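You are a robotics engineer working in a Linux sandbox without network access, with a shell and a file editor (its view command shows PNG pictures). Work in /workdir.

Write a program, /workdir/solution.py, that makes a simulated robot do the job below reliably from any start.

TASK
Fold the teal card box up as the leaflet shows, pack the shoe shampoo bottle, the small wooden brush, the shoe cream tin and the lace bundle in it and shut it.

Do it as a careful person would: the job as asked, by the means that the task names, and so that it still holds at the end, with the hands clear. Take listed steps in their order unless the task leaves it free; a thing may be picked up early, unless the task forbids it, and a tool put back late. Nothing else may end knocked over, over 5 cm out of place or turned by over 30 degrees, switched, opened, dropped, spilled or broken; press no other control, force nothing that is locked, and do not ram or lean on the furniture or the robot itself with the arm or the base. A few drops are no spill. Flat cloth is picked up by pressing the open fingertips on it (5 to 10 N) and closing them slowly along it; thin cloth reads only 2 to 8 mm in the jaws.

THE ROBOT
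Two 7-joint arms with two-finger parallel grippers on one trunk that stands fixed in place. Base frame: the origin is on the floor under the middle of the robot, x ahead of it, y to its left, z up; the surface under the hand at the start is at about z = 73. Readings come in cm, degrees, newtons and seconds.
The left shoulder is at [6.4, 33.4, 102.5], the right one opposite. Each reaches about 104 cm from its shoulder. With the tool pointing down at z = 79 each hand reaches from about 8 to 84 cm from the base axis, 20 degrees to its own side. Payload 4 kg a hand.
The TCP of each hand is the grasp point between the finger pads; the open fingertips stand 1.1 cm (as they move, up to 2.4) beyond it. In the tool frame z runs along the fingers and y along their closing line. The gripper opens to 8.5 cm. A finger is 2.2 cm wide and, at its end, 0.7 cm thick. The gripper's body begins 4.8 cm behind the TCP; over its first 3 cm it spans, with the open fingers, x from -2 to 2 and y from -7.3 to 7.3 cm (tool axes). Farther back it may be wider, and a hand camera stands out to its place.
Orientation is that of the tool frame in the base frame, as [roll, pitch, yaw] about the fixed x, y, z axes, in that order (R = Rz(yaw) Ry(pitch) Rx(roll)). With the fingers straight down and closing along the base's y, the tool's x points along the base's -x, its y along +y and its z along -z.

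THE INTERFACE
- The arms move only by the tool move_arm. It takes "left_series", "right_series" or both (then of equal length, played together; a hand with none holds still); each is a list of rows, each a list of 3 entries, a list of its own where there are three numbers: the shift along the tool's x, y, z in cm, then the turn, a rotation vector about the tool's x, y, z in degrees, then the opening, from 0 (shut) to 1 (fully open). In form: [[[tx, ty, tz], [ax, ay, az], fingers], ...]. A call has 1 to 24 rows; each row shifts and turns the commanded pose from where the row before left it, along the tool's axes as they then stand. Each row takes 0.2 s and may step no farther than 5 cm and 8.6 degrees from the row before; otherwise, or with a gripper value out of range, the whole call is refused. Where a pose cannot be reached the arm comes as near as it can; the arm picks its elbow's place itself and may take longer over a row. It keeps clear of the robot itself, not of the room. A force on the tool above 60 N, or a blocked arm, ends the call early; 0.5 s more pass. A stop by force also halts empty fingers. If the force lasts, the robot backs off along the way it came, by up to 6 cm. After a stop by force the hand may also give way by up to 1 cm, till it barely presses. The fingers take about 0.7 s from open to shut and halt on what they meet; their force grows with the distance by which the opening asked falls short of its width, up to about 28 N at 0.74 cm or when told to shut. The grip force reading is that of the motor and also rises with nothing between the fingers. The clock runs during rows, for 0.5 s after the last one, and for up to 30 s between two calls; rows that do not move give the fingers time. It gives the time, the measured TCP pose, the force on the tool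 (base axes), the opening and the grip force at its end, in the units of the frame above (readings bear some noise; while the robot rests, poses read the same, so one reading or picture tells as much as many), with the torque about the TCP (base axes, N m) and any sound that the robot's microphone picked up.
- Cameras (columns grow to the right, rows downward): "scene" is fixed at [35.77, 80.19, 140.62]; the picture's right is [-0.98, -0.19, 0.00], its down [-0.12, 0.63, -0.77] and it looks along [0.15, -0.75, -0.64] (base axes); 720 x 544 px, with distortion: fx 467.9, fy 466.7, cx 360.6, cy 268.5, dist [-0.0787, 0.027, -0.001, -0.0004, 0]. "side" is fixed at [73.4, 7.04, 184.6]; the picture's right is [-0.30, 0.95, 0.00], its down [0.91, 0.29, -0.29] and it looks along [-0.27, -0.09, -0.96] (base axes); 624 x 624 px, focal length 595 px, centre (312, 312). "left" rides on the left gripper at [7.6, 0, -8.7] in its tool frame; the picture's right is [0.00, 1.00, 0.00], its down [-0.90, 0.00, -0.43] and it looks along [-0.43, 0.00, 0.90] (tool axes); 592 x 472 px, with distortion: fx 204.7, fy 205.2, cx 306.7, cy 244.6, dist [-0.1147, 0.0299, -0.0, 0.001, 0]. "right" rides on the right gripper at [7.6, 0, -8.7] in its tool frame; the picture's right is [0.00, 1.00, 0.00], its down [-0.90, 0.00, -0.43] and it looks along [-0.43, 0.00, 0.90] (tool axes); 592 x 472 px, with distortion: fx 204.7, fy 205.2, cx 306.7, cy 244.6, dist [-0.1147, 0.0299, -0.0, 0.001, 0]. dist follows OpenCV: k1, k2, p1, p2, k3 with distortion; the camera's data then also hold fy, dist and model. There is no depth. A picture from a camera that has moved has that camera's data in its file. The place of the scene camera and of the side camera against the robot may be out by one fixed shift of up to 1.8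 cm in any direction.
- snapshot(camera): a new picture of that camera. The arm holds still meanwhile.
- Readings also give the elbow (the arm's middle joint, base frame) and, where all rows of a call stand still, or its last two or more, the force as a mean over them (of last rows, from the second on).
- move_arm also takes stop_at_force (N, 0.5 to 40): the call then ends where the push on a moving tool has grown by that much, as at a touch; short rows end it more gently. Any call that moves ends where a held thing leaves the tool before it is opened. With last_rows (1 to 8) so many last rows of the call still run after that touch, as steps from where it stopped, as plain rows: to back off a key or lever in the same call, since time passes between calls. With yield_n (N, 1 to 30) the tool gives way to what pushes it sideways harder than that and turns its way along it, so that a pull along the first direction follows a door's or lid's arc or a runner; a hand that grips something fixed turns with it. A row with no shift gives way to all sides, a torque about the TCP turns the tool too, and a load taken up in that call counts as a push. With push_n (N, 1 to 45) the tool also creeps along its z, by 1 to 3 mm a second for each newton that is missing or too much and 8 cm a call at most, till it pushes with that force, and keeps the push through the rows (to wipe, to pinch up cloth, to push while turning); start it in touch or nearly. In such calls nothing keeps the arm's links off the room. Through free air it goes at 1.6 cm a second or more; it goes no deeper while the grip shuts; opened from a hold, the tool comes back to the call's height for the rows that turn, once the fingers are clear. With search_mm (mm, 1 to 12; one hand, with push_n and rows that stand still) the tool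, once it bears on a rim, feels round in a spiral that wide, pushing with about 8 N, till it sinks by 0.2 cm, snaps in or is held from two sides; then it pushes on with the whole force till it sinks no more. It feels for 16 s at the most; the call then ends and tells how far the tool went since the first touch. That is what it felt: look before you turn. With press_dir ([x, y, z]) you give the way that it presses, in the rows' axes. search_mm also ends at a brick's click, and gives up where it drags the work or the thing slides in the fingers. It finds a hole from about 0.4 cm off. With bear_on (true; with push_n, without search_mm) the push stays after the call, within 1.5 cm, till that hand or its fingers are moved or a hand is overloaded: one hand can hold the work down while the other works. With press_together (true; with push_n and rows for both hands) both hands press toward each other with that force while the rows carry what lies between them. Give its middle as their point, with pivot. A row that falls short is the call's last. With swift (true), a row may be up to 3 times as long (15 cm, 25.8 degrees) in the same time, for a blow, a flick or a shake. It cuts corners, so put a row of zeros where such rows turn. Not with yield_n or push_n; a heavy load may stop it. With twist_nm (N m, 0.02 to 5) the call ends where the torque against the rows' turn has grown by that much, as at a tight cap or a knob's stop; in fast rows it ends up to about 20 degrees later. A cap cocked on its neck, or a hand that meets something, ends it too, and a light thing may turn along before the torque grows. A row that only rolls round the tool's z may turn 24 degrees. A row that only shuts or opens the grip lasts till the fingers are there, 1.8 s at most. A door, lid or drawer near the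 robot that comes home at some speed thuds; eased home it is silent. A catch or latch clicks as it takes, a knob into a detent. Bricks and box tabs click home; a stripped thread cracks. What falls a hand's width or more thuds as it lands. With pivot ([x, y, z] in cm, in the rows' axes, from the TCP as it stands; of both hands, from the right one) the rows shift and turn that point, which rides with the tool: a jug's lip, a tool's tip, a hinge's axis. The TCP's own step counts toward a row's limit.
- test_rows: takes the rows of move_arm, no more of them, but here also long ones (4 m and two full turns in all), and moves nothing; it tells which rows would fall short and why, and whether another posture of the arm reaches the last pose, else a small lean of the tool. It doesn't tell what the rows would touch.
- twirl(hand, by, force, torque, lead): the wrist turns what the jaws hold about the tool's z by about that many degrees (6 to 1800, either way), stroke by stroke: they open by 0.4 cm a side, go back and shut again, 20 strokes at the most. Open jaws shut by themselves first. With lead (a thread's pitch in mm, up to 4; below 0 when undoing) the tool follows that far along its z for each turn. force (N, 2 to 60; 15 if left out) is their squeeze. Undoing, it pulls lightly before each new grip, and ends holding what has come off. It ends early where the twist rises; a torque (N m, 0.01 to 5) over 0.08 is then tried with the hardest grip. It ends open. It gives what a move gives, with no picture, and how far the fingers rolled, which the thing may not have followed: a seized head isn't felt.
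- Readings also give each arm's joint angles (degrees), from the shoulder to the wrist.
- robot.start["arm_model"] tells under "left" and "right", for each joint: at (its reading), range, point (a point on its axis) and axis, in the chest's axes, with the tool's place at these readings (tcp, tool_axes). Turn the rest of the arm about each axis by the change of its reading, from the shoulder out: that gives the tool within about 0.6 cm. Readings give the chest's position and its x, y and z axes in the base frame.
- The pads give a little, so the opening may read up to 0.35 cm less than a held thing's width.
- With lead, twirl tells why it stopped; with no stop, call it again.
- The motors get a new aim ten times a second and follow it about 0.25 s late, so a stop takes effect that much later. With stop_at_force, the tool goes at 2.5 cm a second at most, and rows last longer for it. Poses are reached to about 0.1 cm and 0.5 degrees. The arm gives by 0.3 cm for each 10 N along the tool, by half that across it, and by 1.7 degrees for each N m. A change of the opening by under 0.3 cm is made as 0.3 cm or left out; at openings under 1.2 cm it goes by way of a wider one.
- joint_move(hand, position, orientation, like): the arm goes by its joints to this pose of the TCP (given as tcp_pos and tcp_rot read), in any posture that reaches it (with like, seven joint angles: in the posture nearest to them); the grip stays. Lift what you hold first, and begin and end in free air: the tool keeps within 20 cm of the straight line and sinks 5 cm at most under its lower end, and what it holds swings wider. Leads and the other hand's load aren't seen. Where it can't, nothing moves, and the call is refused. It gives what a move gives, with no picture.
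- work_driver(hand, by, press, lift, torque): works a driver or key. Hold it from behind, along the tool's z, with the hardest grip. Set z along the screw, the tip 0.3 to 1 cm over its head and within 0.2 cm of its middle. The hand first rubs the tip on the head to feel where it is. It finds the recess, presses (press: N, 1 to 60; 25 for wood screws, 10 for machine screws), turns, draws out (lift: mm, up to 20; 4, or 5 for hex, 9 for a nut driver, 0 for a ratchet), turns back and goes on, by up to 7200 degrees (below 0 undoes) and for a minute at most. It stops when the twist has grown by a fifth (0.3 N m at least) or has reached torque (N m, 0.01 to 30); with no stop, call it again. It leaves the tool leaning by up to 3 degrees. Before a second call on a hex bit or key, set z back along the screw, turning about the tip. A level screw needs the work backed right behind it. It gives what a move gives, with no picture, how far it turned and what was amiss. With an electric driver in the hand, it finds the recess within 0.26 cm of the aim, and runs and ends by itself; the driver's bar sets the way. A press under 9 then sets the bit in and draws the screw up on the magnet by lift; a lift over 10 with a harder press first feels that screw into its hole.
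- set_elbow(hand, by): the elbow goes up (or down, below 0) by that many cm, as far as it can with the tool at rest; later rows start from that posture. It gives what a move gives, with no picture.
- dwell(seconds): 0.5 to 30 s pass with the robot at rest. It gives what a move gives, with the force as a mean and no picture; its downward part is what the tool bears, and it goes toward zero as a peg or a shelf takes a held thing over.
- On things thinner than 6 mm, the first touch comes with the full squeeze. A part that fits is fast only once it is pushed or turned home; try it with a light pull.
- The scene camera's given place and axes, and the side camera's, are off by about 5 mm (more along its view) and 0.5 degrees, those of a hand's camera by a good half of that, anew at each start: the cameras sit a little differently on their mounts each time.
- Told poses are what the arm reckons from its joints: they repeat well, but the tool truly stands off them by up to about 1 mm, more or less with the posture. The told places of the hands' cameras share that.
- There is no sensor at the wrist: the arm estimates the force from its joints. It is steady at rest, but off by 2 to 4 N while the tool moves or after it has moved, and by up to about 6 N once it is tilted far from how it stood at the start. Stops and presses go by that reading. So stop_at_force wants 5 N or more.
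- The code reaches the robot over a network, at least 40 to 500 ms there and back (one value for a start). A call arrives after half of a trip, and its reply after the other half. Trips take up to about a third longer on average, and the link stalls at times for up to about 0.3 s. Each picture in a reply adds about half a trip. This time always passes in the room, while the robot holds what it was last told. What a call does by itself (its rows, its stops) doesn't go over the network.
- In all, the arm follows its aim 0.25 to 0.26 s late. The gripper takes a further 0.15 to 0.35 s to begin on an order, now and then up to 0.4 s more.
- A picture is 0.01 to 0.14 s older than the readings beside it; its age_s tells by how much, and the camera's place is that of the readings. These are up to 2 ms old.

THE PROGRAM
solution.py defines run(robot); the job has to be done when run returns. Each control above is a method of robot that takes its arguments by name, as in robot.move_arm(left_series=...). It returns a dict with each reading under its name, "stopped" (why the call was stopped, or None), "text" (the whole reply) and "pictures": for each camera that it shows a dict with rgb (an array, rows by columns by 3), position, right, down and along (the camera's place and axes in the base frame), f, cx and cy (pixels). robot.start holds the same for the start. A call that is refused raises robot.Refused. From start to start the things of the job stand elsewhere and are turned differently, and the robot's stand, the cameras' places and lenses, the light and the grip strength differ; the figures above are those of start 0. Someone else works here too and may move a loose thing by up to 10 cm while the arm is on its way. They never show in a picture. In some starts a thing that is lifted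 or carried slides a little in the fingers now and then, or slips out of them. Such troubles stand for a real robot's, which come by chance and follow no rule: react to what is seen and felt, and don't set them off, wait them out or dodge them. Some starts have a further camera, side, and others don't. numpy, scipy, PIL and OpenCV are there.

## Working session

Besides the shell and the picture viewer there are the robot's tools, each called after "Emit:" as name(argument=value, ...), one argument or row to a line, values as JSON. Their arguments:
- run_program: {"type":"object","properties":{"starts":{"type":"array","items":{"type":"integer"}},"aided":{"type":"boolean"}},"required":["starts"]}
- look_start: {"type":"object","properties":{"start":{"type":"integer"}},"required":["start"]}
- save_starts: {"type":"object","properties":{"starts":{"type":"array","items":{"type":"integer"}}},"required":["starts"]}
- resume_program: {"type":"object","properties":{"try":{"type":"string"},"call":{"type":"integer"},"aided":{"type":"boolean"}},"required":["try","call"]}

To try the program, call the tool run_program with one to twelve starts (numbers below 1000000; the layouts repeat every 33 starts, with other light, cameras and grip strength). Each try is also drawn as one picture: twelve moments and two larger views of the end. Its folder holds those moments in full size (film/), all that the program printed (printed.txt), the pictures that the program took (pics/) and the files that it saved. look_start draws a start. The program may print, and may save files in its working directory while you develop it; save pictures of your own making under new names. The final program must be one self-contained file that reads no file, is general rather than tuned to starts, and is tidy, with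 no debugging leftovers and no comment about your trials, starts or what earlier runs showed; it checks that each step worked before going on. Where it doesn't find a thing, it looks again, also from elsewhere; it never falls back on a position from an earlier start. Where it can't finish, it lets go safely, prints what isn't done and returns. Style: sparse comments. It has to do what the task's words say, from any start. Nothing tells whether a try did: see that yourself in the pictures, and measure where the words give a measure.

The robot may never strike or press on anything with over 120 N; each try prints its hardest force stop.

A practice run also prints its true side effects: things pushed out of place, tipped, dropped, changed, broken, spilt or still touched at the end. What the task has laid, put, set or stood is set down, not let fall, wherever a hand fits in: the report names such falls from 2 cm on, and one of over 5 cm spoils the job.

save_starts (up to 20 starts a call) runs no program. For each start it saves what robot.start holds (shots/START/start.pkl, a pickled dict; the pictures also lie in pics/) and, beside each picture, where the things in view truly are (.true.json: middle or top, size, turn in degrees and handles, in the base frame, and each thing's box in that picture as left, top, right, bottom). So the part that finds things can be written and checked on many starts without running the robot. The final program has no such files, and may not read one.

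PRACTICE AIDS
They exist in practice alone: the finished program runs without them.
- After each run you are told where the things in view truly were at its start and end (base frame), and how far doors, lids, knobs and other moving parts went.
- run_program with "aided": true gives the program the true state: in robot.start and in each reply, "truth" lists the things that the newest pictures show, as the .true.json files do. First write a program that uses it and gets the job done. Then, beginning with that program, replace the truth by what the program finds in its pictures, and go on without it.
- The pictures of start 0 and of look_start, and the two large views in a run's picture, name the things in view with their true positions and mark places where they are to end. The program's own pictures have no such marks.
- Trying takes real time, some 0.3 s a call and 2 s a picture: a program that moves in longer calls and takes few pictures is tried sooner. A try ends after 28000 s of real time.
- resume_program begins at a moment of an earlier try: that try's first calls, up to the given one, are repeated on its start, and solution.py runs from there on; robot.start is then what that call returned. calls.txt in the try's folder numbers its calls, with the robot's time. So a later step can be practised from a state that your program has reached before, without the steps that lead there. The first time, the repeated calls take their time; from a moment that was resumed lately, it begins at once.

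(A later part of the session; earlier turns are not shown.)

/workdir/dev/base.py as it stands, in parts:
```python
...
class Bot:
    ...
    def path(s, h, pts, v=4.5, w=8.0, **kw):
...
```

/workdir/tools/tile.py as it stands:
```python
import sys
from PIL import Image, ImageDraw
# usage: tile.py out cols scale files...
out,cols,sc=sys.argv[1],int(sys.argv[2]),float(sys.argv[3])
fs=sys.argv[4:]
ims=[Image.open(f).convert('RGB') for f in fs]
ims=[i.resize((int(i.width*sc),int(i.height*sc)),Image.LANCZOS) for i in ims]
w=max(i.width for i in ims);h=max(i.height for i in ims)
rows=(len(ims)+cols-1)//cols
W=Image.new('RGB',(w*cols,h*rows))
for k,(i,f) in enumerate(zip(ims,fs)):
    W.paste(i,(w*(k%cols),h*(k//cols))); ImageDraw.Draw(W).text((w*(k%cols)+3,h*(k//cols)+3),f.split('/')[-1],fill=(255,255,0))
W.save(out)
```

View /workdir/runs/075_start356/film.png

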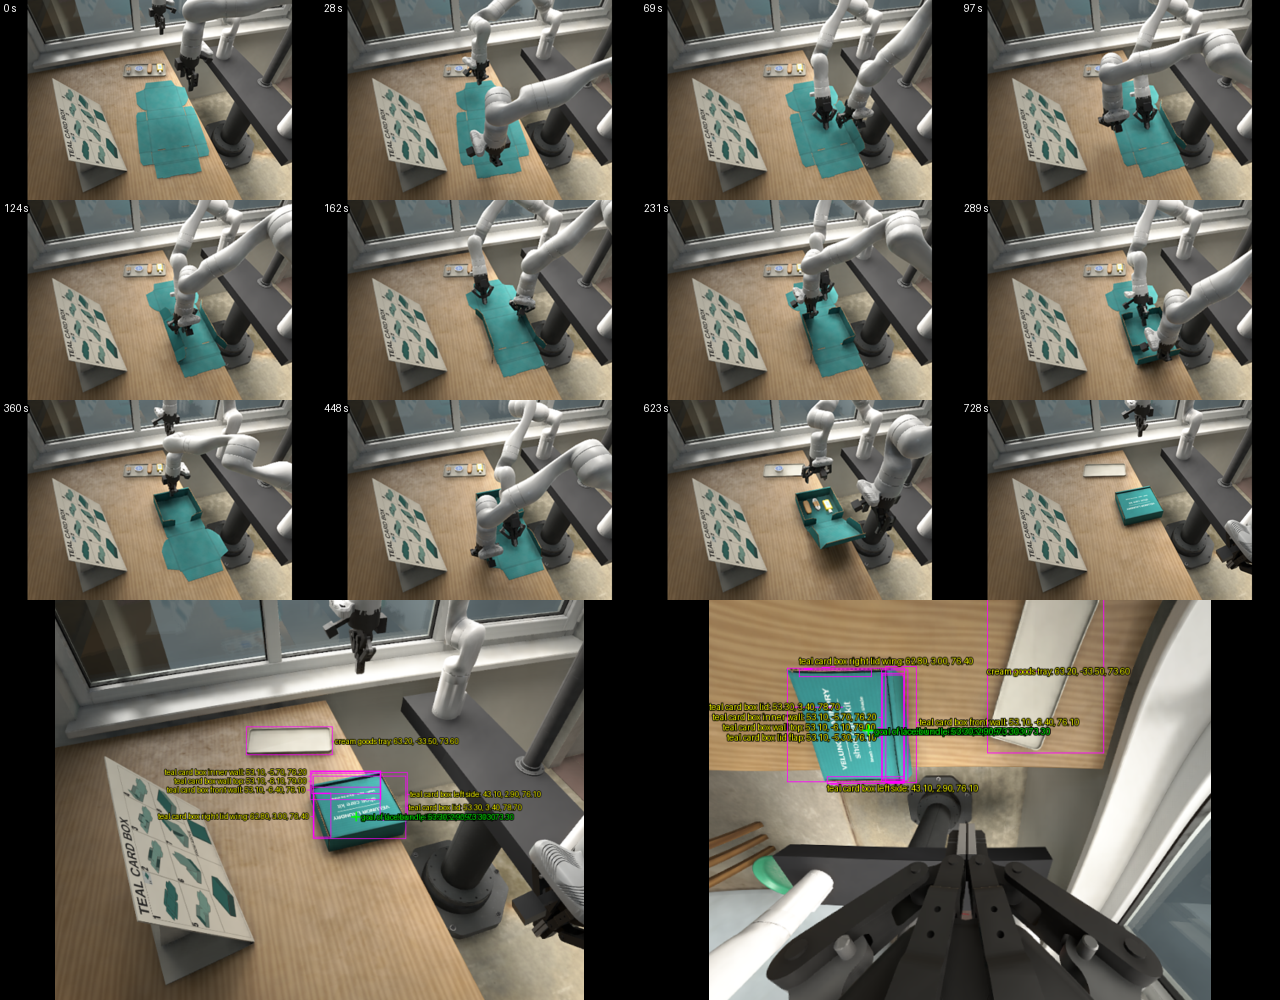

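```bash
cd /workdir; cat runs/075_*/printed.txt; ls runs/075_start356/ runs/075_start356/film; ls runs/075_start356/pics | grep png | tail -4
```

```text
raise the lid: the finger slipped over the edge of the card
runs/075_start356/:
calls.txt
film
film.png
pics
printed.txt
solution.py

runs/075_start356/film:
00_0s.png
01_28s.png
02_69s.png
03_97s.png
04_124s.png
05_162s.png
06_231s.png
07_289s.png
08_360s.png
09_448s.png
10_623s.png
11_728s.png
394_left.png
395_right.png
420_left.png
421_right.png
```

Emit:
run_program(
  starts=[231,233,234,236,239,244,246,251],
)

```text
start 231: the program ran to its end; ended at 803 s after 413 calls; force stops 0; side effects: none; picture: runs/076_start231/film.png
truly, at the start (base frame, cm): teal card box middle [47.5, 11.0, 73.1], turned -22.0 degrees; shoe shampoo bottle middle [39.4, -45.2, 74.4], turned 124.0 degrees; teal card box inside top [47.6, 11.2, 73.3], turned -22.0 degrees; small wooden brush middle [44.9, -41.6, 74.5], turned 119.0 degrees; shoe cream tin middle [50.8, -37.8, 74.4], turned 122.0 degrees; lace bundle middle [56.6, -34.1, 74.3], turned 126.0 degrees; cream goods tray middle [47.8, -39.8, 73.6], turned 122.0 degrees; teal card box front wall middle [43.0, -0.2, 73.1], turned to -0.0 degrees (shut 90.0, open 0.0); teal card box wall top middle [41.8, -3.2, 73.1], turned to -0.0 degrees (shut 90.0, open 0.0); teal card box left front ear middle [31.0, 5.1, 73.1], turned to -0.0 degrees (shut 90.0, open 0.0); teal card box inner wall middle [40.6, -6.1, 73.1], turned to 0.0 degrees (shut 90.0, open 0.0); teal card box left side middle [35.5, 16.0, 73.1], turned to 0.0 degrees (shut 90.0, open 0.0); teal card box right front ear middle [55.2, -4.8, 73.1], turned to -0.0 degrees (shut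 90.0, open 0.0); teal card box right side middle [59.6, 6.1, 73.1], turned to 0.0 degrees (shut 90.0, open 0.0); teal card box back wall middle [52.1, 22.2, 73.1], turned to -0.0 degrees (shut 90.0, open 0.0); teal card box left back ear middle [39.9, 26.8, 73.1], turned to 0.0 degrees (shut 90.0, open 0.0)
truly, at the end (base frame, cm): teal card box middle [48.8, 2.9, 73.1], turned 0.0 degrees; shoe shampoo bottle middle [43.5, 1.5, 74.3], turned -90.0 degrees; teal card box inside top [48.8, 3.1, 73.3], turned 0.0 degrees; small wooden brush middle [54.8, 1.0, 74.4], turned -90.0 degrees; shoe cream tin middle [49.0, 8.1, 74.3], turned -142.0 degrees; lace bundle middle [49.1, 0.2, 74.2], turned -90.0 degrees; teal card box wall top middle [48.8, -5.9, 79.0], turned to 81.6 degrees (shut 90.0, open 0.0); teal card box left front ear middle [41.5, -5.9, 76.1], turned to 89.6 degrees (shut 90.0, open 0.0); teal card box front wall middle [48.8, -6.3, 76.1], turned to 89.6 degrees (shut 90.0, open 0.0); teal card box inner wall middle [48.8, -5.6, 76.2], turned to 97.7 degrees (shut 90.0, open 0.0); teal card box lid flap middle [48.8, -5.2, 76.3], turned to 89.6 degrees (shut 90.0, open 0.0); teal card box left lid wing middle [39.3, 3.1, 76.6], turned to 94.8 degrees (shut 90.0, open 0.0); teal card box lid middle [48.8, 3.4, 78.9], turned to 90.6 degrees (shut 90.0, open 0.0); teal card box right front ear middle [56.0, -6.0, 76.1], turned to 89.6 degrees (shut 90.0, open 0.0); teal card box left side middle [38.6, 2.9, 76.1], turned to 89.3 degrees (shut 90.0, open 0.0); cream goods tray middle [47.8, -39.8, 73.6], turned 122.0 degrees
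truly, parts that move: teal card box front wall turns from 90 (shut) to 0 (open) degrees: -0 at the start, -0.2 to 90.5 on the way, 89.6 at the end; teal card box wall top turns from 90 (shut) to 0 (open) degrees: -0 at the start, -0.2 to 83.4 on the way, 81.6 at the end; teal card box left front ear turns from 90 (shut) to 0 (open) degrees: -0 at the start, -50.2 to 150.5 on the way, 89.6 at the end; teal card box inner wall turns from 90 (shut) to 0 (open) degrees: 0 at the start, 0 to 126.7 on the way, 97.7 at the end; teal card box left side turns from 90 (shut) to 0 (open) degrees: 0 at the start, 0 to 152.3 on the way, 89.3 at the end; teal card box right front ear turns from 90 (shut) to 0 (open) degrees: -0 at the start, -33.5 to 149.2 on the way, 89.6 at the end; teal card box right side turns from 90 (shut) to 0 (open) degrees: 0 at the start, 0 to 148.3 on the way, 89.3 at the end; teal card box back wall turns from 90 (shut) to 0 (open) degrees: -0 at the start, -2.8 to 90.4 on the way, 90 at the end
lock the front wall: the tabs did not both click home

start 233: the program ran to its end; ended at 785 s after 424 calls; force stops 0; side effects: none; picture: runs/076_start233/film.png
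truly, at the start (base frame, cm): teal card box middle [66.9, 28.5, 73.1], turned 143.0 degrees; shoe shampoo bottle middle [75.7, -16.0, 74.4], turned -57.0 degrees; teal card box inside top [66.8, 28.4, 73.3], turned 143.0 degrees; small wooden brush middle [70.0, -19.5, 74.5], turned -62.0 degrees; shoe cream tin middle [64.0, -23.0, 74.4], turned -59.0 degrees; lace bundle middle [58.1, -26.6, 74.3], turned -55.0 degrees; teal card box right back ear middle [49.5, 26.9, 73.1], turned to 0.0 degrees (shut 90.0, open 0.0); teal card box right lid wing middle [43.0, 16.5, 73.1], turned to 0.0 degrees (shut 90.0, open 0.0); teal card box back wall middle [59.7, 18.9, 73.1], turned to -0.0 degrees (shut 90.0, open 0.0); teal card box lid middle [52.8, 9.6, 73.1], turned to 0.0 degrees (shut 90.0, open 0.0); teal card box right side middle [56.5, 36.4, 73.1], turned to 0.0 degrees (shut 90.0, open 0.0); cream goods tray middle [67.1, -21.2, 73.6], turned -59.0 degrees; teal card box lid flap middle [46.2, 0.7, 73.1], turned to 0.0 degrees (shut 90.0, open 0.0); teal card box left lid wing middle [62.2, 2.2, 73.1], turned to 0.0 degrees (shut 90.0, open 0.0); teal card box left back ear middle [70.4, 11.3, 73.1], turned to 0.0 degrees (shut 90.0, open 0.0); teal card box left side middle [77.4, 20.7, 73.1], turned to 0.0 degrees (shut 90.0, open 0.0)
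truly, at the end (base frame, cm): teal card box middle [55.4, 3.4, 73.1], turned 2.0 degrees; shoe shampoo bottle middle [50.0, 3.7, 74.3], turned 92.0 degrees; teal card box inside top [55.4, 3.5, 73.3], turned 2.0 degrees; small wooden brush middle [61.3, 1.7, 74.4], turned 92.0 degrees; shoe cream tin middle [55.4, 8.5, 74.3], turned 22.0 degrees; lace bundle middle [55.8, 0.6, 74.2], turned 91.0 degrees; teal card box wall top middle [55.7, -5.5, 79.0], turned to 78.8 degrees (shut 90.0, open 0.0); teal card box left front ear middle [48.4, -5.7, 76.1], turned to 89.6 degrees (shut 90.0, open 0.0); teal card box front wall middle [55.7, -5.8, 76.1], turned to 89.6 degrees (shut 90.0, open 0.0); teal card box inner wall middle [55.6, -5.1, 76.2], turned to 100.3 degrees (shut 90.0, open 0.0); teal card box lid flap middle [55.6, -4.6, 76.3], turned to 87.2 degrees (shut 90.0, open 0.0); teal card box right front ear middle [62.9, -5.3, 76.1], turned to 89.6 degrees (shut 90.0, open 0.0); teal card box lid middle [55.4, 4.1, 78.9], turned to 92.7 degrees (shut 90.0, open 0.0); teal card box left lid wing middle [45.9, 3.5, 76.6], turned to 93.7 degrees (shut 90.0, open 0.0); teal card box left side middle [45.2, 3.1, 76.1], turned to 89.4 degrees (shut 90.0, open 0.0); cream goods tray middle [67.1, -21.2, 73.6], turned -59.0 degrees
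truly, parts that move: teal card box right back ear turns from 90 (shut) to 0 (open) degrees: 0 at the start, -43.8 to 150.4 on the way, 89.5 at the end; teal card box right lid wing turns from 90 (shut) to 0 (open) degrees: 0 at the start, 0 to 161.8 on the way, 94.4 at the end; teal card box back wall turns from 90 (shut) to 0 (open) degrees: -0 at the start, -2.9 to 90.4 on the way, 87.4 at the end; teal card box lid turns from 90 (shut) to 0 (open) degrees: 0 at the start, 0 to 92.7 on the way, 92.7 at the end; teal card box right side turns from 90 (shut) to 0 (open) degrees: 0 at the start, -1.5 to 150.7 on the way, 89.4 at the end; teal card box lid flap turns from 90 (shut) to 0 (open) degrees: 0 at the start, 0 to 101.5 on the way, 87.2 at the end; teal card box left lid wing turns from 90 (shut) to 0 (open) degrees: 0 at the start, -3.1 to 159.5 on the way, 93.7 at the end; teal card box left back ear turns from 90 (shut) to 0 (open) degrees: 0 at the start, -40.4 to 149.8 on the way, 89.7 at the end
fold a lid wing up: the finger slipped over the edge of the card

start 234: the program ran to its end; ended at 710 s after 372 calls; force stops 0; side effects: none; picture: runs/076_start234/film.png
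truly, at the start (base frame, cm): teal card box middle [51.7, 17.7, 73.1], turned -28.0 degrees; shoe shampoo bottle middle [68.6, -30.9, 74.4], turned -90.0 degrees; teal card box inside top [51.8, 17.8, 73.3], turned -28.0 degrees; small wooden brush middle [62.0, -30.7, 74.5], turned -95.0 degrees; shoe cream tin middle [55.0, -30.4, 74.4], turned -92.0 degrees; lace bundle middle [48.1, -30.2, 74.3], turned -88.0 degrees; teal card box front wall middle [46.1, 7.0, 73.1], turned to -0.0 degrees (shut 90.0, open 0.0); teal card box right side middle [63.2, 11.6, 73.1], turned to 0.0 degrees (shut 90.0, open 0.0); teal card box wall top middle [44.6, 4.1, 73.1], turned to -0.0 degrees (shut 90.0, open 0.0); teal card box back wall middle [57.3, 28.4, 73.1], turned to -0.0 degrees (shut 90.0, open 0.0); teal card box left side middle [40.1, 23.8, 73.1], turned to 0.0 degrees (shut 90.0, open 0.0); teal card box right front ear middle [57.8, 1.2, 73.1], turned to -0.0 degrees (shut 90.0, open 0.0); teal card box inner wall middle [43.1, 1.3, 73.1], turned to 0.0 degrees (shut 90.0, open 0.0); teal card box left front ear middle [34.7, 13.3, 73.1], turned to -0.0 degrees (shut 90.0, open 0.0); teal card box right back ear middle [68.7, 22.0, 73.1], turned to 0.0 degrees (shut 90.0, open 0.0); teal card box left back ear middle [45.6, 34.2, 73.1], turned to 0.0 degrees (shut 90.0, open 0.0)
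truly, at the end (base frame, cm): teal card box middle [48.7, 3.4, 73.1], turned -1.0 degrees; shoe shampoo bottle middle [43.4, 1.9, 74.3], turned -91.0 degrees; teal card box inside top [48.7, 3.6, 73.3], turned -1.0 degrees; small wooden brush middle [54.6, 1.8, 74.4], turned -90.0 degrees; shoe cream tin middle [48.8, 8.8, 74.3], turned -7.0 degrees; lace bundle middle [48.9, 0.7, 74.2], turned -90.0 degrees; teal card box wall top middle [48.6, -5.4, 79.0], turned to 81.9 degrees (shut 90.0, open 0.0); teal card box left front ear middle [41.4, -5.3, 76.1], turned to 89.6 degrees (shut 90.0, open 0.0); teal card box front wall middle [48.6, -5.8, 76.1], turned to 89.6 degrees (shut 90.0, open 0.0); teal card box inner wall middle [48.6, -5.0, 76.2], turned to 97.3 degrees (shut 90.0, open 0.0); teal card box lid flap middle [48.6, -4.7, 76.2], turned to 89.2 degrees (shut 90.0, open 0.0); teal card box right front ear middle [55.8, -5.5, 76.1], turned to 89.6 degrees (shut 90.0, open 0.0); teal card box lid middle [48.7, 3.9, 78.8], turned to 91.0 degrees (shut 90.0, open 0.0); teal card box left lid wing middle [39.2, 3.7, 76.5], turned to 95.5 degrees (shut 90.0, open 0.0); teal card box left side middle [38.5, 3.5, 76.1], turned to 89.3 degrees (shut 90.0, open 0.0); cream goods tray middle [58.5, -30.6, 73.6], turned -92.0 degrees
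truly, parts that move: teal card box front wall turns from 90 (shut) to 0 (open) degrees: -0 at the start, -0.7 to 90.5 on the way, 89.6 at the end; teal card box right side turns from 90 (shut) to 0 (open) degrees: 0 at the start, 0 to 151.5 on the way, 89.3 at the end; teal card box wall top turns from 90 (shut) to 0 (open) degrees: -0 at the start, -0.1 to 83.9 on the way, 81.9 at the end; teal card box back wall turns from 90 (shut) to 0 (open) degrees: -0 at the start, -1 to 90.4 on the way, 90 at the end; teal card box left side turns from 90 (shut) to 0 (open) degrees: 0 at the start, 0 to 150.4 on the way, 89.3 at the end; teal card box right front ear turns from 90 (shut) to 0 (open) degrees: -0 at the start, -48.2 to 149.9 on the way, 89.6 at the end; teal card box inner wall turns from 90 (shut) to 0 (open) degrees: 0 at the start, 0 to 134.1 on the way, 97.3 at the end; teal card box left front ear turns from 90 (shut) to 0 (open) degrees: -0 at the start, -42.7 to 150.9 on the way, 89.6 at the end

start 236: the program ran to its end; ended at 736 s after 371 calls; force stops 0; side effects: none; picture: runs/076_start236/film.png
truly, at the start (base frame, cm): teal card box middle [49.9, 19.0, 73.1], turned -166.0 degrees; shoe shampoo bottle middle [40.1, -25.4, 74.4], turned 70.0 degrees; teal card box inside top [49.9, 18.9, 73.3], turned -166.0 degrees; small wooden brush middle [46.2, -27.8, 74.5], turned 65.0 degrees; shoe cream tin middle [52.7, -30.5, 74.4], turned 68.0 degrees; lace bundle middle [59.1, -33.1, 74.3], turned 72.0 degrees; cream goods tray middle [49.4, -29.1, 73.6], turned 68.0 degrees; teal card box lid flap middle [58.1, -14.7, 73.1], turned to 0.0 degrees (shut 90.0, open 0.0); teal card box right back ear middle [40.0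, 4.5, 73.1], turned to 0.0 degrees (shut 90.0, open 0.0); teal card box right side middle [37.2, 16.0, 73.1], turned to 0.0 degrees (shut 90.0, open 0.0); teal card box right lid wing middle [43.9, -7.1, 73.1], turned to 0.0 degrees (shut 90.0, open 0.0); teal card box back wall middle [52.7, 7.3, 73.1], turned to -0.0 degrees (shut 90.0, open 0.0); teal card box lid middle [55.4, -3.9, 73.1], turned to 0.0 degrees (shut 90.0, open 0.0); teal card box right front ear middle [34.4, 27.4, 73.1], turned to -0.0 degrees (shut 90.0, open 0.0); teal card box front wall middle [47.1, 30.8, 73.1], turned to -0.0 degrees (shut 90.0, open 0.0); teal card box left back ear middle [65.3, 10.7, 73.1], turned to 0.0 degrees (shut 90.0, open 0.0)
truly, at the end (base frame, cm): teal card box middle [48.3, 3.4, 73.1], turned -1.0 degrees; shoe shampoo bottle middle [43.1, 3.8, 74.3], turned 89.0 degrees; teal card box inside top [48.3, 3.6, 73.3], turned -1.0 degrees; small wooden brush middle [54.3, 1.6, 74.4], turned 89.0 degrees; shoe cream tin middle [48.5, 8.7, 74.3], turned 153.0 degrees; lace bundle middle [48.6, 0.8, 74.2], turned 89.0 degrees; teal card box wall top middle [48.1, -5.4, 79.0], turned to 81.4 degrees (shut 90.0, open 0.0); teal card box left front ear middle [40.9, -5.3, 76.1], turned to 89.6 degrees (shut 90.0, open 0.0); teal card box front wall middle [48.1, -5.8, 76.1], turned to 89.6 degrees (shut 90.0, open 0.0); teal card box inner wall middle [48.1, -5.0, 76.2], turned to 97.8 degrees (shut 90.0, open 0.0); teal card box lid flap middle [48.1, -4.7, 76.2], turned to 89.1 degrees (shut 90.0, open 0.0); cream goods tray middle [49.4, -29.1, 73.6], turned 68.0 degrees; teal card box right front ear middle [55.4, -5.5, 76.1], turned to 89.6 degrees (shut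 90.0, open 0.0); teal card box lid middle [48.3, 3.9, 78.8], turned to 91.1 degrees (shut 90.0, open 0.0); teal card box left lid wing middle [38.8, 3.8, 76.5], turned to 94.3 degrees (shut 90.0, open 0.0); teal card box left side middle [38.1, 3.6, 76.1], turned to 89.3 degrees (shut 90.0, open 0.0)
truly, parts that move: teal card box lid flap turns from 90 (shut) to 0 (open) degrees: 0 at the start, 0 to 103.8 on the way, 89.1 at the end; teal card box right back ear turns from 90 (shut) to 0 (open) degrees: 0 at the start, -47.5 to 150.1 on the way, 89.9 at the end; teal card box right side turns from 90 (shut) to 0 (open) degrees: 0 at the start, 0 to 151.6 on the way, 89.3 at the end; teal card box right lid wing turns from 90 (shut) to 0 (open) degrees: 0 at the start, 0 to 159.1 on the way, 93.8 at the end; teal card box back wall turns from 90 (shut) to 0 (open) degrees: -0 at the start, -3 to 90.4 on the way, 90.3 at the end; teal card box lid turns from 90 (shut) to 0 (open) degrees: 0 at the start, -0.9 to 91.1 on the way, 91.1 at the end; teal card box right front ear turns from 90 (shut) to 0 (open) degrees: -0 at the start, -47.6 to 149.5 on the way, 89.6 at the end; teal card box front wall turns from 90 (shut) to 0 (open) degrees: -0 at the start, -0 to 90.4 on the way, 89.6 at the end

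start 239: the program ran to its end; ended at 761 s after 381 calls; force stops 0; side effects: none; picture: runs/076_start239/film.png
truly, at the start (base frame, cm): teal card box middle [63.8, 22.0, 73.1], turned 12.0 degrees; shoe shampoo bottle middle [80.7, -25.9, 74.4], turned -94.0 degrees; teal card box inside top [63.7, 22.1, 73.3], turned 12.0 degrees; small wooden brush middle [74.1, -25.4, 74.5], turned -99.0 degrees; shoe cream tin middle [67.2, -24.7, 74.4], turned -96.0 degrees; lace bundle middle [60.3, -24.0, 74.3], turned -92.0 degrees; teal card box left side middle [51.0, 19.2, 73.1], turned to 0.0 degrees (shut 90.0, open 0.0); teal card box left front ear middle [53.5, 7.7, 73.1], turned to -0.0 degrees (shut 90.0, open 0.0); teal card box left back ear middle [48.5, 30.7, 73.1], turned to 0.0 degrees (shut 90.0, open 0.0); cream goods tray middle [70.8, -25.0, 73.6], turned -96.0 degrees; teal card box front wall middle [66.3, 10.2, 73.1], turned to -0.0 degrees (shut 90.0, open 0.0); teal card box wall top middle [67.0, 7.0, 73.1], turned to -0.0 degrees (shut 90.0, open 0.0); teal card box inner wall middle [67.7, 3.9, 73.1], turned to 0.0 degrees (shut 90.0, open 0.0); teal card box back wall middle [61.2, 33.8, 73.1], turned to -0.0 degrees (shut 90.0, open 0.0); teal card box left lid wing middle [47.0, 42.9, 73.1], turned to 0.0 degrees (shut 90.0, open 0.0)
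truly, at the end (base frame, cm): teal card box middle [54.8, 3.0, 73.1], turned 1.0 degrees; shoe shampoo bottle middle [49.1, 1.2, 74.3], turned -89.0 degrees; teal card box inside top [54.8, 3.1, 73.3], turned 1.0 degrees; small wooden brush middle [60.5, 1.4, 74.4], turned -90.0 degrees; shoe cream tin middle [54.7, 8.1, 74.3], turned -10.0 degrees; lace bundle middle [54.8, 0.2, 74.2], turned -89.0 degrees; teal card box wall top middle [54.9, -5.9, 79.0], turned to 86.1 degrees (shut 90.0, open 0.0); teal card box left front ear middle [47.6, -6.0, 76.1], turned to 89.6 degrees (shut 90.0, open 0.0); teal card box front wall middle [54.9, -6.2, 76.1], turned to 89.5 degrees (shut 90.0, open 0.0); teal card box inner wall middle [54.9, -5.5, 76.1], turned to 93.2 degrees (shut 90.0, open 0.0); teal card box lid flap middle [54.9, -5.1, 76.2], turned to 86.8 degrees (shut 90.0, open 0.0); teal card box right front ear middle [62.1, -5.8, 76.1], turned to 89.6 degrees (shut 90.0, open 0.0); teal card box lid middle [54.8, 3.7, 78.8], turned to 93.0 degrees (shut 90.0, open 0.0); teal card box left lid wing middle [45.2, 3.2, 76.5], turned to 94.3 degrees (shut 90.0, open 0.0); teal card box left side middle [44.6, 2.8, 76.1], turned to 89.4 degrees (shut 90.0, open 0.0); cream goods tray middle [71.4, -25.0, 73.6], turned -96.0 degrees
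truly, parts that move: teal card box left side turns from 90 (shut) to 0 (open) degrees: 0 at the start, -0.3 to 150.3 on the way, 89.4 at the end; teal card box left front ear turns from 90 (shut) to 0 (open) degrees: -0 at the start, -42.2 to 149.2 on the way, 89.6 at the end; teal card box left back ear turns from 90 (shut) to 0 (open) degrees: 0 at the start, -42.1 to 150.5 on the way, 89.6 at the end; teal card box front wall turns from 90 (shut) to 0 (open) degrees: -0 at the start, -1.2 to 90.4 on the way, 89.5 at the end; teal card box wall top turns from 90 (shut) to 0 (open) degrees: -0 at the start, -0.6 to 88 on the way, 86.1 at the end; teal card box inner wall turns from 90 (shut) to 0 (open) degrees: 0 at the start, 0 to 129.6 on the way, 93.2 at the end; teal card box back wall turns from 90 (shut) to 0 (open) degrees: -0 at the start, -1.8 to 90.4 on the way, 87.4 at the end; teal card box left lid wing turns from 90 (shut) to 0 (open) degrees: 0 at the start, -1.5 to 160.3 on the way, 94.3 at the end
pack the shoe cream tin: the shoe cream tin is not between the fingers

start 244: the program ran to its end; ended at 726 s after 396 calls; force stops 0; side effects: none; picture: runs/076_start244/film.png
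truly, at the start (base frame, cm): teal card box middle [50.3, 30.7, 73.1], turned -162.0 degrees; shoe shampoo bottle middle [62.6, -21.6, 74.4], turned -98.0 degrees; teal card box inside top [50.3, 30.5, 73.3], turned -162.0 degrees; small wooden brush middle [56.1, -20.6, 74.5], turned -103.0 degrees; shoe cream tin middle [49.2, -19.3, 74.4], turned -100.0 degrees; lace bundle middle [42.4, -18.0, 74.3], turned -96.0 degrees; teal card box back wall middle [54.1, 19.2, 73.1], turned to -0.0 degrees (shut 90.0, open 0.0); cream goods tray middle [52.7, -19.9, 73.6], turned -100.0 degrees; teal card box right back ear middle [41.6, 15.4, 73.1], turned to 0.0 degrees (shut 90.0, open 0.0); teal card box lid middle [57.7, 8.2, 73.1], turned to 0.0 degrees (shut 90.0, open 0.0); teal card box right lid wing middle [46.4, 4.2, 73.1], turned to 0.0 degrees (shut 90.0, open 0.0); teal card box right side middle [37.9, 26.6, 73.1], turned to 0.0 degrees (shut 90.0, open 0.0); teal card box left back ear middle [66.4, 23.6, 73.1], turned to 0.0 degrees (shut 90.0, open 0.0); teal card box left lid wing middle [69.2, 11.6, 73.1], turned to 0.0 degrees (shut 90.0, open 0.0); teal card box left side middle [62.7, 34.8, 73.1], turned to 0.0 degrees (shut 90.0, open 0.0); teal card box lid flap middle [61.2, -2.3, 73.1], turned to 0.0 degrees (shut 90.0, open 0.0)
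truly, at the end (base frame, cm): teal card box middle [54.0, 3.5, 73.1], turned 1.0 degrees; shoe shampoo bottle middle [48.6, 2.0, 74.3], turned -90.0 degrees; teal card box inside top [54.0, 3.7, 73.3], turned 1.0 degrees; small wooden brush middle [59.9, 2.2, 74.4], turned -90.0 degrees; shoe cream tin middle [54.1, 8.9, 74.3], turned -28.0 degrees; lace bundle middle [54.3, 1.1, 74.2], turned -90.0 degrees; teal card box wall top middle [54.1, -5.4, 79.0], turned to 78.0 degrees (shut 90.0, open 0.0); teal card box left front ear middle [46.9, -5.4, 76.1], turned to 89.6 degrees (shut 90.0, open 0.0); cream goods tray middle [52.7, -19.9, 73.6], turned -100.0 degrees; teal card box front wall middle [54.1, -5.7, 76.1], turned to 89.6 degrees (shut 90.0, open 0.0); teal card box inner wall middle [54.1, -5.0, 76.2], turned to 101.1 degrees (shut 90.0, open 0.0); teal card box lid flap middle [54.1, -4.6, 76.1], turned to 89.0 degrees (shut 90.0, open 0.0); teal card box left lid wing middle [44.5, 3.6, 76.5], turned to 93.8 degrees (shut 90.0, open 0.0); teal card box left side middle [43.9, 3.4, 76.1], turned to 89.3 degrees (shut 90.0, open 0.0); teal card box lid middle [54.0, 4.0, 78.8], turned to 91.2 degrees (shut 90.0, open 0.0); teal card box right lid wing middle [63.5, 3.8, 76.5], turned to 95.1 degrees (shut 90.0, open 0.0)
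truly, parts that move: teal card box back wall turns from 90 (shut) to 0 (open) degrees: -0 at the start, -3 to 90.4 on the way, 90.3 at the end; teal card box right back ear turns from 90 (shut) to 0 (open) degrees: 0 at the start, -44.5 to 150.2 on the way, 89.9 at the end; teal card box lid turns from 90 (shut) to 0 (open) degrees: 0 at the start, -0.6 to 91.2 on the way, 91.2 at the end; teal card box right lid wing turns from 90 (shut) to 0 (open) degrees: 0 at the start, 0 to 162.1 on the way, 95.1 at the end; teal card box right side turns from 90 (shut) to 0 (open) degrees: 0 at the start, 0 to 150.9 on the way, 89.4 at the end; teal card box left back ear turns from 90 (shut) to 0 (open) degrees: 0 at the start, -38.4 to 150 on the way, 89.6 at the end; teal card box left lid wing turns from 90 (shut) to 0 (open) degrees: 0 at the start, 0 to 159.2 on the way, 93.8 at the end; teal card box left side turns from 90 (shut) to 0 (open) degrees: 0 at the start, 0 to 149.3 on the way, 89.3 at the end

start 246: the program ran to its end; ended at 722 s after 381 calls; force stops 0; side effects: none; picture: runs/076_start246/film.png
truly, at the start (base frame, cm): teal card box middle [43.3, 23.4, 73.1], turned 178.0 degrees; shoe shampoo bottle middle [57.2, -34.4, 74.4], turned -123.0 degrees; teal card box inside top [43.3, 23.2, 73.3], turned 178.0 degrees; small wooden brush middle [51.7, -30.7, 74.5], turned -128.0 degrees; shoe cream tin middle [45.9, -26.8, 74.4], turned -125.0 degrees; lace bundle middle [40.2, -22.9, 74.3], turned -121.0 degrees; cream goods tray middle [48.9, -28.8, 73.6], turned -125.0 degrees; teal card box back wall middle [42.8, 11.3, 73.1], turned to -0.0 degrees (shut 90.0, open 0.0); teal card box lid middle [42.4, -0.2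, 73.1], turned to 0.0 degrees (shut 90.0, open 0.0); teal card box left back ear middle [55.9, 11.1, 73.1], turned to 0.0 degrees (shut 90.0, open 0.0); teal card box left lid wing middle [54.3, -1.1, 73.1], turned to 0.0 degrees (shut 90.0, open 0.0); teal card box lid flap middle [41.9, -11.3, 73.1], turned to 0.0 degrees (shut 90.0, open 0.0); teal card box right back ear middle [29.8, 12.2, 73.1], turned to 0.0 degrees (shut 90.0, open 0.0); teal card box right lid wing middle [30.4, -0.1, 73.1], turned to 0.0 degrees (shut 90.0, open 0.0); teal card box left side middle [56.4, 22.9, 73.1], turned to 0.0 degrees (shut 90.0, open 0.0); teal card box right side middle [30.3, 23.9, 73.1], turned to -0.0 degrees (shut 90.0, open 0.0)
truly, at the end (base frame, cm): teal card box middle [48.1, 3.3, 73.1], turned 0.0 degrees; shoe shampoo bottle middle [42.5, 1.8, 74.3], turned -91.0 degrees; teal card box inside top [48.1, 3.4, 73.3], turned 0.0 degrees; small wooden brush middle [53.8, 1.7, 74.4], turned -91.0 degrees; shoe cream tin middle [48.0, 8.8, 74.3], turned -45.0 degrees; lace bundle middle [48.1, 0.9, 74.2], turned -91.0 degrees; teal card box wall top middle [48.0, -5.6, 79.0], turned to 81.1 degrees (shut 90.0, open 0.0); teal card box left front ear middle [40.8, -5.5, 76.1], turned to 89.6 degrees (shut 90.0, open 0.0); teal card box front wall middle [48.0, -5.9, 76.1], turned to 89.6 degrees (shut 90.0, open 0.0); teal card box inner wall middle [48.0, -5.2, 76.2], turned to 98.1 degrees (shut 90.0, open 0.0); teal card box lid flap middle [48.0, -4.9, 76.2], turned to 89.2 degrees (shut 90.0, open 0.0); cream goods tray middle [49.6, -29.2, 73.6], turned -125.0 degrees; teal card box left lid wing middle [38.5, 3.5, 76.5], turned to 94.3 degrees (shut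 90.0, open 0.0); teal card box lid middle [48.1, 3.8, 78.8], turned to 91.0 degrees (shut 90.0, open 0.0); teal card box right front ear middle [55.2, -5.6, 76.1], turned to 89.6 degrees (shut 90.0, open 0.0); teal card box left side middle [37.9, 3.3, 76.1], turned to 89.3 degrees (shut 90.0, open 0.0)
truly, parts that move: teal card box back wall turns from 90 (shut) to 0 (open) degrees: -0 at the start, -3 to 90.4 on the way, 90 at the end; teal card box lid turns from 90 (shut) to 0 (open) degrees: 0 at the start, -0.7 to 91 on the way, 91 at the end; teal card box left back ear turns from 90 (shut) to 0 (open) degrees: 0 at the start, -44.6 to 149.9 on the way, 89.6 at the end; teal card box left lid wing turns from 90 (shut) to 0 (open) degrees: 0 at the start, 0 to 160.1 on the way, 94.3 at the end; teal card box lid flap turns from 90 (shut) to 0 (open) degrees: 0 at the start, 0 to 104.6 on the way, 89.2 at the end; teal card box right back ear turns from 90 (shut) to 0 (open) degrees: 0 at the start, -45.1 to 152.2 on the way, 89.9 at the end; teal card box right lid wing turns from 90 (shut) to 0 (open) degrees: 0 at the start, 0 to 159.7 on the way, 94.1 at the end; teal card box left side turns from 90 (shut) to 0 (open) degrees: 0 at the start, 0 to 150.8 on the way, 89.3 at the end

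start 251: the program ran to its end; ended at 1007 s after 513 calls; force stops 1, the hardest at 311 N; side effects: none; picture: runs/076_start251/film.png
truly, at the start (base frame, cm): teal card box middle [61.3, 22.4, 73.1], turned 151.0 degrees; shoe shampoo bottle middle [84.5, -27.6, 74.4], turned -89.0 degrees; teal card box inside top [61.2, 22.3, 73.3], turned 151.0 degrees; small wooden brush middle [77.9, -27.6, 74.5], turned -94.0 degrees; shoe cream tin middle [70.9, -27.4, 74.4], turned -91.0 degrees; lace bundle middle [64.0, -27.3, 74.3], turned -87.0 degrees; teal card box back wall middle [55.4, 11.9, 73.1], turned to -0.0 degrees (shut 90.0, open 0.0); teal card box right back ear middle [44.2, 18.5, 73.1], turned to 0.0 degrees (shut 90.0, open 0.0); teal card box right side middle [49.9, 28.8, 73.1], turned to 0.0 degrees (shut 90.0, open 0.0); teal card box lid middle [49.8, 1.8, 73.1], turned to -0.0 degrees (shut 90.0, open 0.0); teal card box right lid wing middle [39.2, 7.3, 73.1], turned to 0.0 degrees (shut 90.0, open 0.0); teal card box lid flap middle [44.4, -7.9, 73.1], turned to 0.0 degrees (shut 90.0, open 0.0); teal card box left back ear middle [67.0, 5.8, 73.1], turned to 0.0 degrees (shut 90.0, open 0.0); teal card box left side middle [72.7, 16.1, 73.1], turned to -0.0 degrees (shut 90.0, open 0.0); teal card box left lid wing middle [60.1, -4.4, 73.1], turned to 0.0 degrees (shut 90.0, open 0.0); teal card box front wall middle [67.2, 33.0, 73.1], turned to -0.0 degrees (shut 90.0, open 0.0)
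truly, at the end (base frame, cm): teal card box middle [54.4, 15.6, 73.1], turned 0.0 degrees; shoe shampoo bottle middle [48.7, 12.5, 74.3], turned -88.0 degrees; teal card box inside top [54.4, 15.7, 73.3], turned 0.0 degrees; small wooden brush middle [77.4, -27.7, 74.5], turned -97.0 degrees; shoe cream tin middle [70.9, -27.4, 74.4], turned -91.0 degrees; lace bundle middle [64.0, -27.3, 74.3], turned -87.0 degrees; teal card box lid flap middle [54.3, 39.7, 92.5], turned to 38.7 degrees (shut 90.0, open 0.0); teal card box left lid wing middle [44.8, 33.2, 84.6], turned to 94.9 degrees (shut 90.0, open 0.0); teal card box lid middle [54.3, 34.8, 83.0], turned to 25.7 degrees (shut 90.0, open 0.0); teal card box right lid wing middle [63.8, 33.2, 84.6], turned to 95.1 degrees (shut 90.0, open 0.0); teal card box wall top middle [54.4, 2.8, 78.0], turned to 45.1 degrees (shut 90.0, open 0.0); teal card box inner wall middle [54.4, 5.7, 78.8], turned to 74.0 degrees (shut 90.0, open 0.0); teal card box left front ear middle [47.1, 6.6, 76.1], turned to 88.0 degrees (shut 90.0, open 0.0); teal card box front wall middle [54.4, 4.6, 75.4], turned to 51.6 degrees (shut 90.0, open 0.0); teal card box left back ear middle [47.1, 24.5, 76.1], turned to 86.7 degrees (shut 90.0, open 0.0); teal card box back wall middle [54.3, 27.3, 74.6], turned to 28.8 degrees (shut 90.0, open 0.0)
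truly, parts that move: teal card box back wall turns from 90 (shut) to 0 (open) degrees: -0 at the start, -3.1 to 81.7 on the way, 28.8 at the end; teal card box right back ear turns from 90 (shut) to 0 (open) degrees: 0 at the start, -48.8 to 151.2 on the way, 88.2 at the end; teal card box right side turns from 90 (shut) to 0 (open) degrees: 0 at the start, -2.1 to 152.1 on the way, 90.2 at the end; teal card box lid turns from 90 (shut) to 0 (open) degrees: -0 at the start, -0 to 26 on the way, 25.7 at the end; teal card box right lid wing turns from 90 (shut) to 0 (open) degrees: 0 at the start, 0 to 161.5 on the way, 95.1 at the end; teal card box lid flap turns from 90 (shut) to 0 (open) degrees: 0 at the start, 0 to 89.5 on the way, 38.7 at the end; teal card box left back ear turns from 90 (shut) to 0 (open) degrees: 0 at the start, -40.8 to 148.9 on the way, 86.7 at the end; teal card box left side turns from 90 (shut) to 0 (open) degrees: -0 at the start, -0 to 149.6 on the way, 89.3 at the end
fold a lid wing up: stopped in row 3 (right hand): the force on the tool passed its limit at 311 N (the readings are from after the stop); the commanded pose is now the measured one
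pack the small wooden brush: lost sight of the box
pack the small wooden brush: lost sight of the box
pack the small wooden brush: lost sight of the box
pack the small wooden brush: lost sight of the box
pack the small wooden brush: lost sight of the box
Stopped: could not pack the small wooden brush. Not done: pack the goods, shut the lid.
```

```bash
cd /workdir
D=runs/076_start251; ls $D/film; python3 - <<'E'
import glob,os
d='/workdir/runs/076_start251'
calls=[l.split() for l in open(d+'/calls.txt')]
pics=sorted(os.path.basename(f) for f in glob.glob(d+'/pics/*.png') if not os.path.basename(f).startswith('000'))
it=iter(pics); s=''
for c in calls:
    p=next(it,'') if c[-1]=='snapshot' else c[-1][:2]
    if 150<=int(c[0])<=275: s+='%s:%s:%s '%(c[0],c[1],p.replace('.png',''))
print(s)
E
```

```text
00_0s.png
01_47s.png
02_85s.png
03_127s.png
04_178s.png
05_254s.png
06_318s.png
07_446s.png
08_620s.png
09_766s.png
10_897s.png
11_1007s.png
150:301.8:mo 151:302.0:184_left 152:303.7:mo 153:305.2:mo 154:306.6:mo 155:306.8:188_left 156:308.6:mo 157:309.7:mo 158:311.8:mo 159:313.8:mo 160:316.9:mo 161:318.2:mo 162:320.0:mo 163:320.2:197_left 164:321.5:mo 165:322.6:mo 166:326.4:mo 167:328.3:mo 168:331.0:mo 169:332.5:mo 170:336.5:mo 171:338.8:mo 172:341.2:mo 173:346.7:mo 174:348.3:mo 175:349.9:mo 176:351.4:mo 177:353.0:mo 178:354.1:mo 179:356.2:mo 180:358.4:mo 181:359.6:mo 182:361.4:mo 183:362.7:mo 184:363.8:mo 185:366.1:mo 186:368.5:mo 187:370.9:mo 188:375.2:mo 189:376.9:mo 190:378.6:mo 191:378.9:228_left 192:382.4:jo 193:384.1:mo 194:385.6:mo 195:385.9:232_left 196:387.2:mo 197:388.9:mo 198:394.4:mo 199:400.0:mo 200:402.9:mo 201:404.5:mo 202:406.0:mo 203:406.2:241_left 204:409.1:jo 205:415.2:mo 206:419.2:mo 207:423.4:mo 208:423.6:247_left 209:425.4:mo 210:427.2:mo 211:428.8:mo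 212:429.9:mo 213:431.1:mo 214:431.3:253_left 215:433.1:mo 216:434.2:mo 217:436.3:mo 218:438.3:mo 219:439.4:mo 220:442.6:mo 221:443.9:mo 222:445.7:mo 223:445.9:263_left 224:447.4:mo 225:448.6:mo 226:452.2:mo 227:454.3:mo 228:455.7:mo 229:457.2:mo 230:458.9:mo 231:460.2:mo 232:461.7:mo 233:463.3:mo 234:464.8:mo 235:469.0:mo 236:471.4:mo 237:471.6:278_left 238:473.7:mo 239:474.0:280_left 240:477.8:mo 241:478.1:282_left 242:480.6:mo 243:481.0:284_left 244:485.1:jo 245:486.9:mo 246:490.3:mo 247:490.5:288_left 248:491.8:mo 249:493.6:mo 250:495.7:mo 251:497.2:mo 252:498.8:mo 253:499.0:295_left 254:503.4:mo 255:503.6:297_left 256:505.3:mo 257:507.1:mo 258:508.6:mo 259:509.8:mo 260:511.1:mo 261:512.6:mo 262:512.9:304_left 263:514.2:mo 264:515.3:mo 265:518.9:mo 266:521.0:mo 267:522.3:mo 268:525.8:mo 269:526.8:mo 270:532.6:dw 271:535.5:mo 272:537.6:mo 273:537.9:316_left 274:540.2:jo 275:542.8:mo 
```

View /workdir/runs/076_start251/film.png

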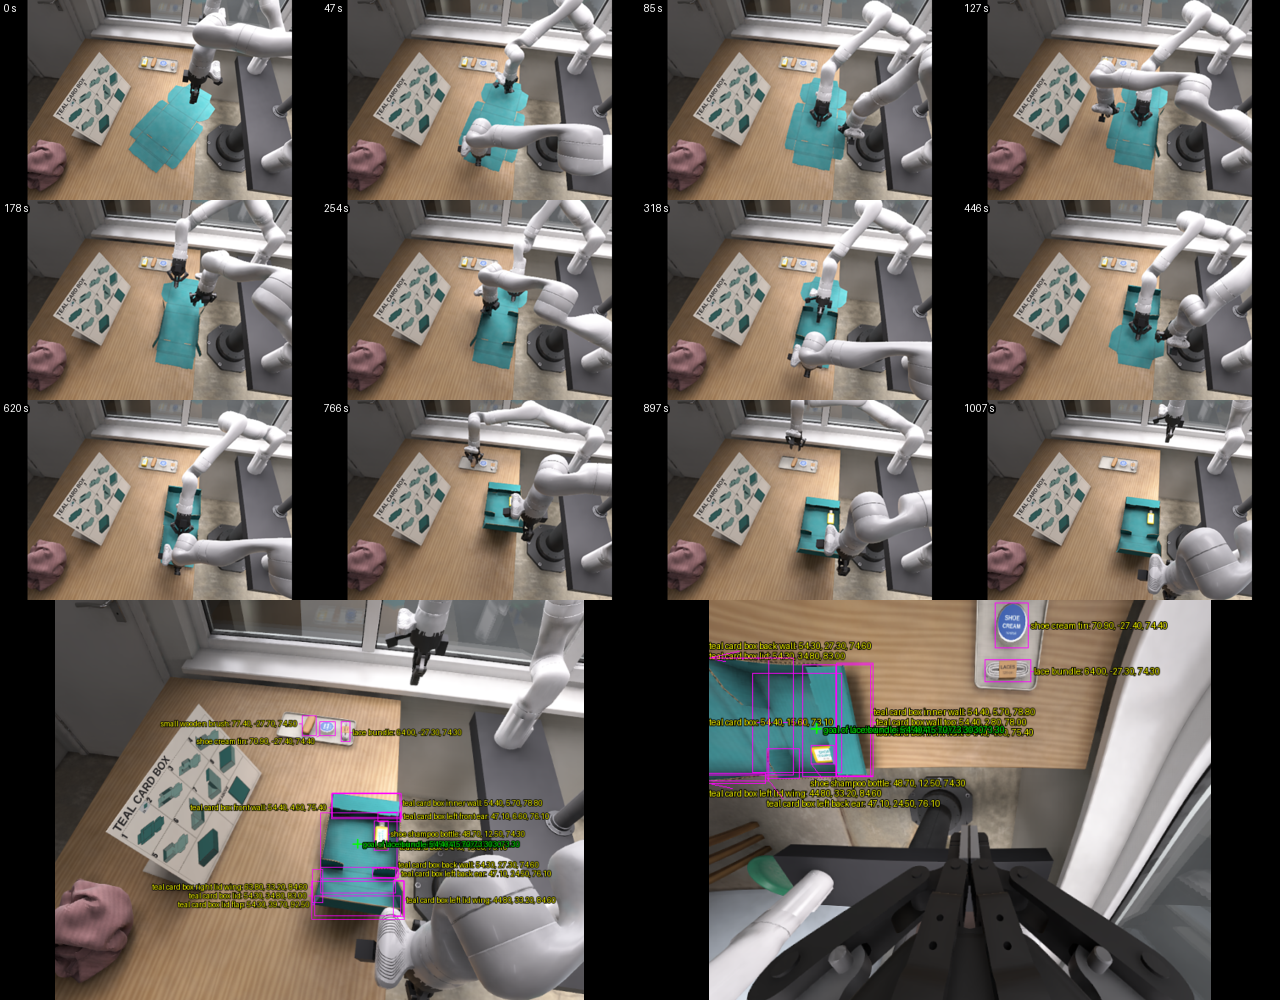

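```bash
cd /workdir; P=runs/076_start251/pics; python3 tools/tile.py view/a.png 3 0.8 $P/241_left.png $P/247_left.png $P/253_left.png $P/263_left.png $P/278_left.png $P/280_left.png; ls runs/ | grep -E '_start(20|53|350)$'; grep -A32 -m1 '== fold a lid wing up' runs/047_start53/trace.txt | cut -c1-150
```

```text
041_start20
047_start53
074_start350
296 506 == fold a lid wing up 0 j3 [-17, -14]
296 506   plan ['lr'] gap -8.0
296 506   plan ['l', 'r'] gap 4.0
298 515 fold_up:1057 l(-16.1 25.4 9.94|1 -0 -0|w0.0)
299 519 fold_up:1057 r(0.0 23.5 12.70|-1 -1 -3|w0.0)
300 519 LOOK fold_up:1057 l seen 85 sh 0.43 wr 0.007 db 0.05 err 0.24 -0.09 0.3 rbe-4 WT+3 cpu0.1
301 520 hold:854 r(0.0 23.6 2.26|-1 -3 -2|w0.0)
302 522 hold:857 r(0.1 23.7 0.94|-5 -7 14|w0.0)
303 523 hold:857 r(0.3 23.8 0.96|-10 -12 30|w0.0) [55.6 4.1 73.2 y0 t0]
304 524 hold:857 r(0.3 23.9 0.96|-11 -13 34|w0.0)
305 525 hold:861 r(0.3 23.9 0.97|2 -7 28|w0.0)
306 525 LOOK stand:1003 l seen 69 sh 0.34 wr 0.006 db 0.06 err 0.26 -0.10 0.3 rbe-4 cpu0.1
307 527 pry:971 l(-16.1 25.5 0.79|-0 1 0|w0.0)
308 528 pry:972 l(-16.1 25.5 -0.17|-0 -0 1|w0.0)
309 530 pry:974 l(-15.0 25.5 -0.08|-24 2 8|w0.0)
310 531 pry:976 l(-14.9 25.5 0.09|-20 2 -0|w0.0) lw=2
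311 534 pry:986 l(-13.7 25.5 3.21|-21 3 10|w0.0) lw=42
312 536 pry:989 l(-16.7 25.4 3.55|2 -1 -1|w0.0) lw=16
313 537 stand:1006 l(-12.7 25.5 9.33|-2 -0 -2|w6.5)
314 537 LOOK stand:1007 l seen 102 sh 0.52 wr 0.006 db 0.03 err 0.32 -0.10 0.4 rbe-4 cpu0.1
315 538 stand:1009 l(-12.7 25.5 3.33|-1 1 -1|w6.5)
316 539 stand:1010 l(-12.7 25.4 0.46|-0 1 0|w6.5)
317 543 stand:1011 l(-9.0 25.4 3.09|-9 0 2|w6.6) lw=59
318 545 stand:1013 l(-9.9 25.5 3.17|1 -0 -1|w0.3) lw=89
319 546 bend_over:1030 l(-9.2 28.1 3.23|-4 -0 -0|w2.5) lw=84 [54.1 5.2 73.2 y-4 t0]
320 550 bend_over:1031 l(-4.6 28.0 1.79|-5 -0 3|w2.5) lw=159
321 550 bend_over:1039 l(-4.6 28.0 1.78|-4 0 3|w2.5)
323 559 bend_over:1041 l(-9.8 28.0 10.11|-1 -0 -1|w2.5) lw=94
324 561 fold_up:1064 l(-7.8 25.5 15.00|-0 0 0|w0.0) r(-1.6 17.3 10.88|-1 -1 -1|w0.0) [53.6 4.4 73.2 y-3 t0]
325 561 LOOK fold_up:1067 l seen 102 sh 0.50 wr 0.001 db 0.05 err 0.20 -0.17 0.3 rbe-4 WT+3 lw+4 cpu0.1
326 563   jm left [17.7, 25.3, 18.3, 103.4, -9.4, 52.8, -85.6]
327 565   jm left [-4.8, 25.7, -12.7, 102.7, 6.8, 52.3, -101.2]
327 565 == fold a lid wing up 0 j3 [-13, -12]
```

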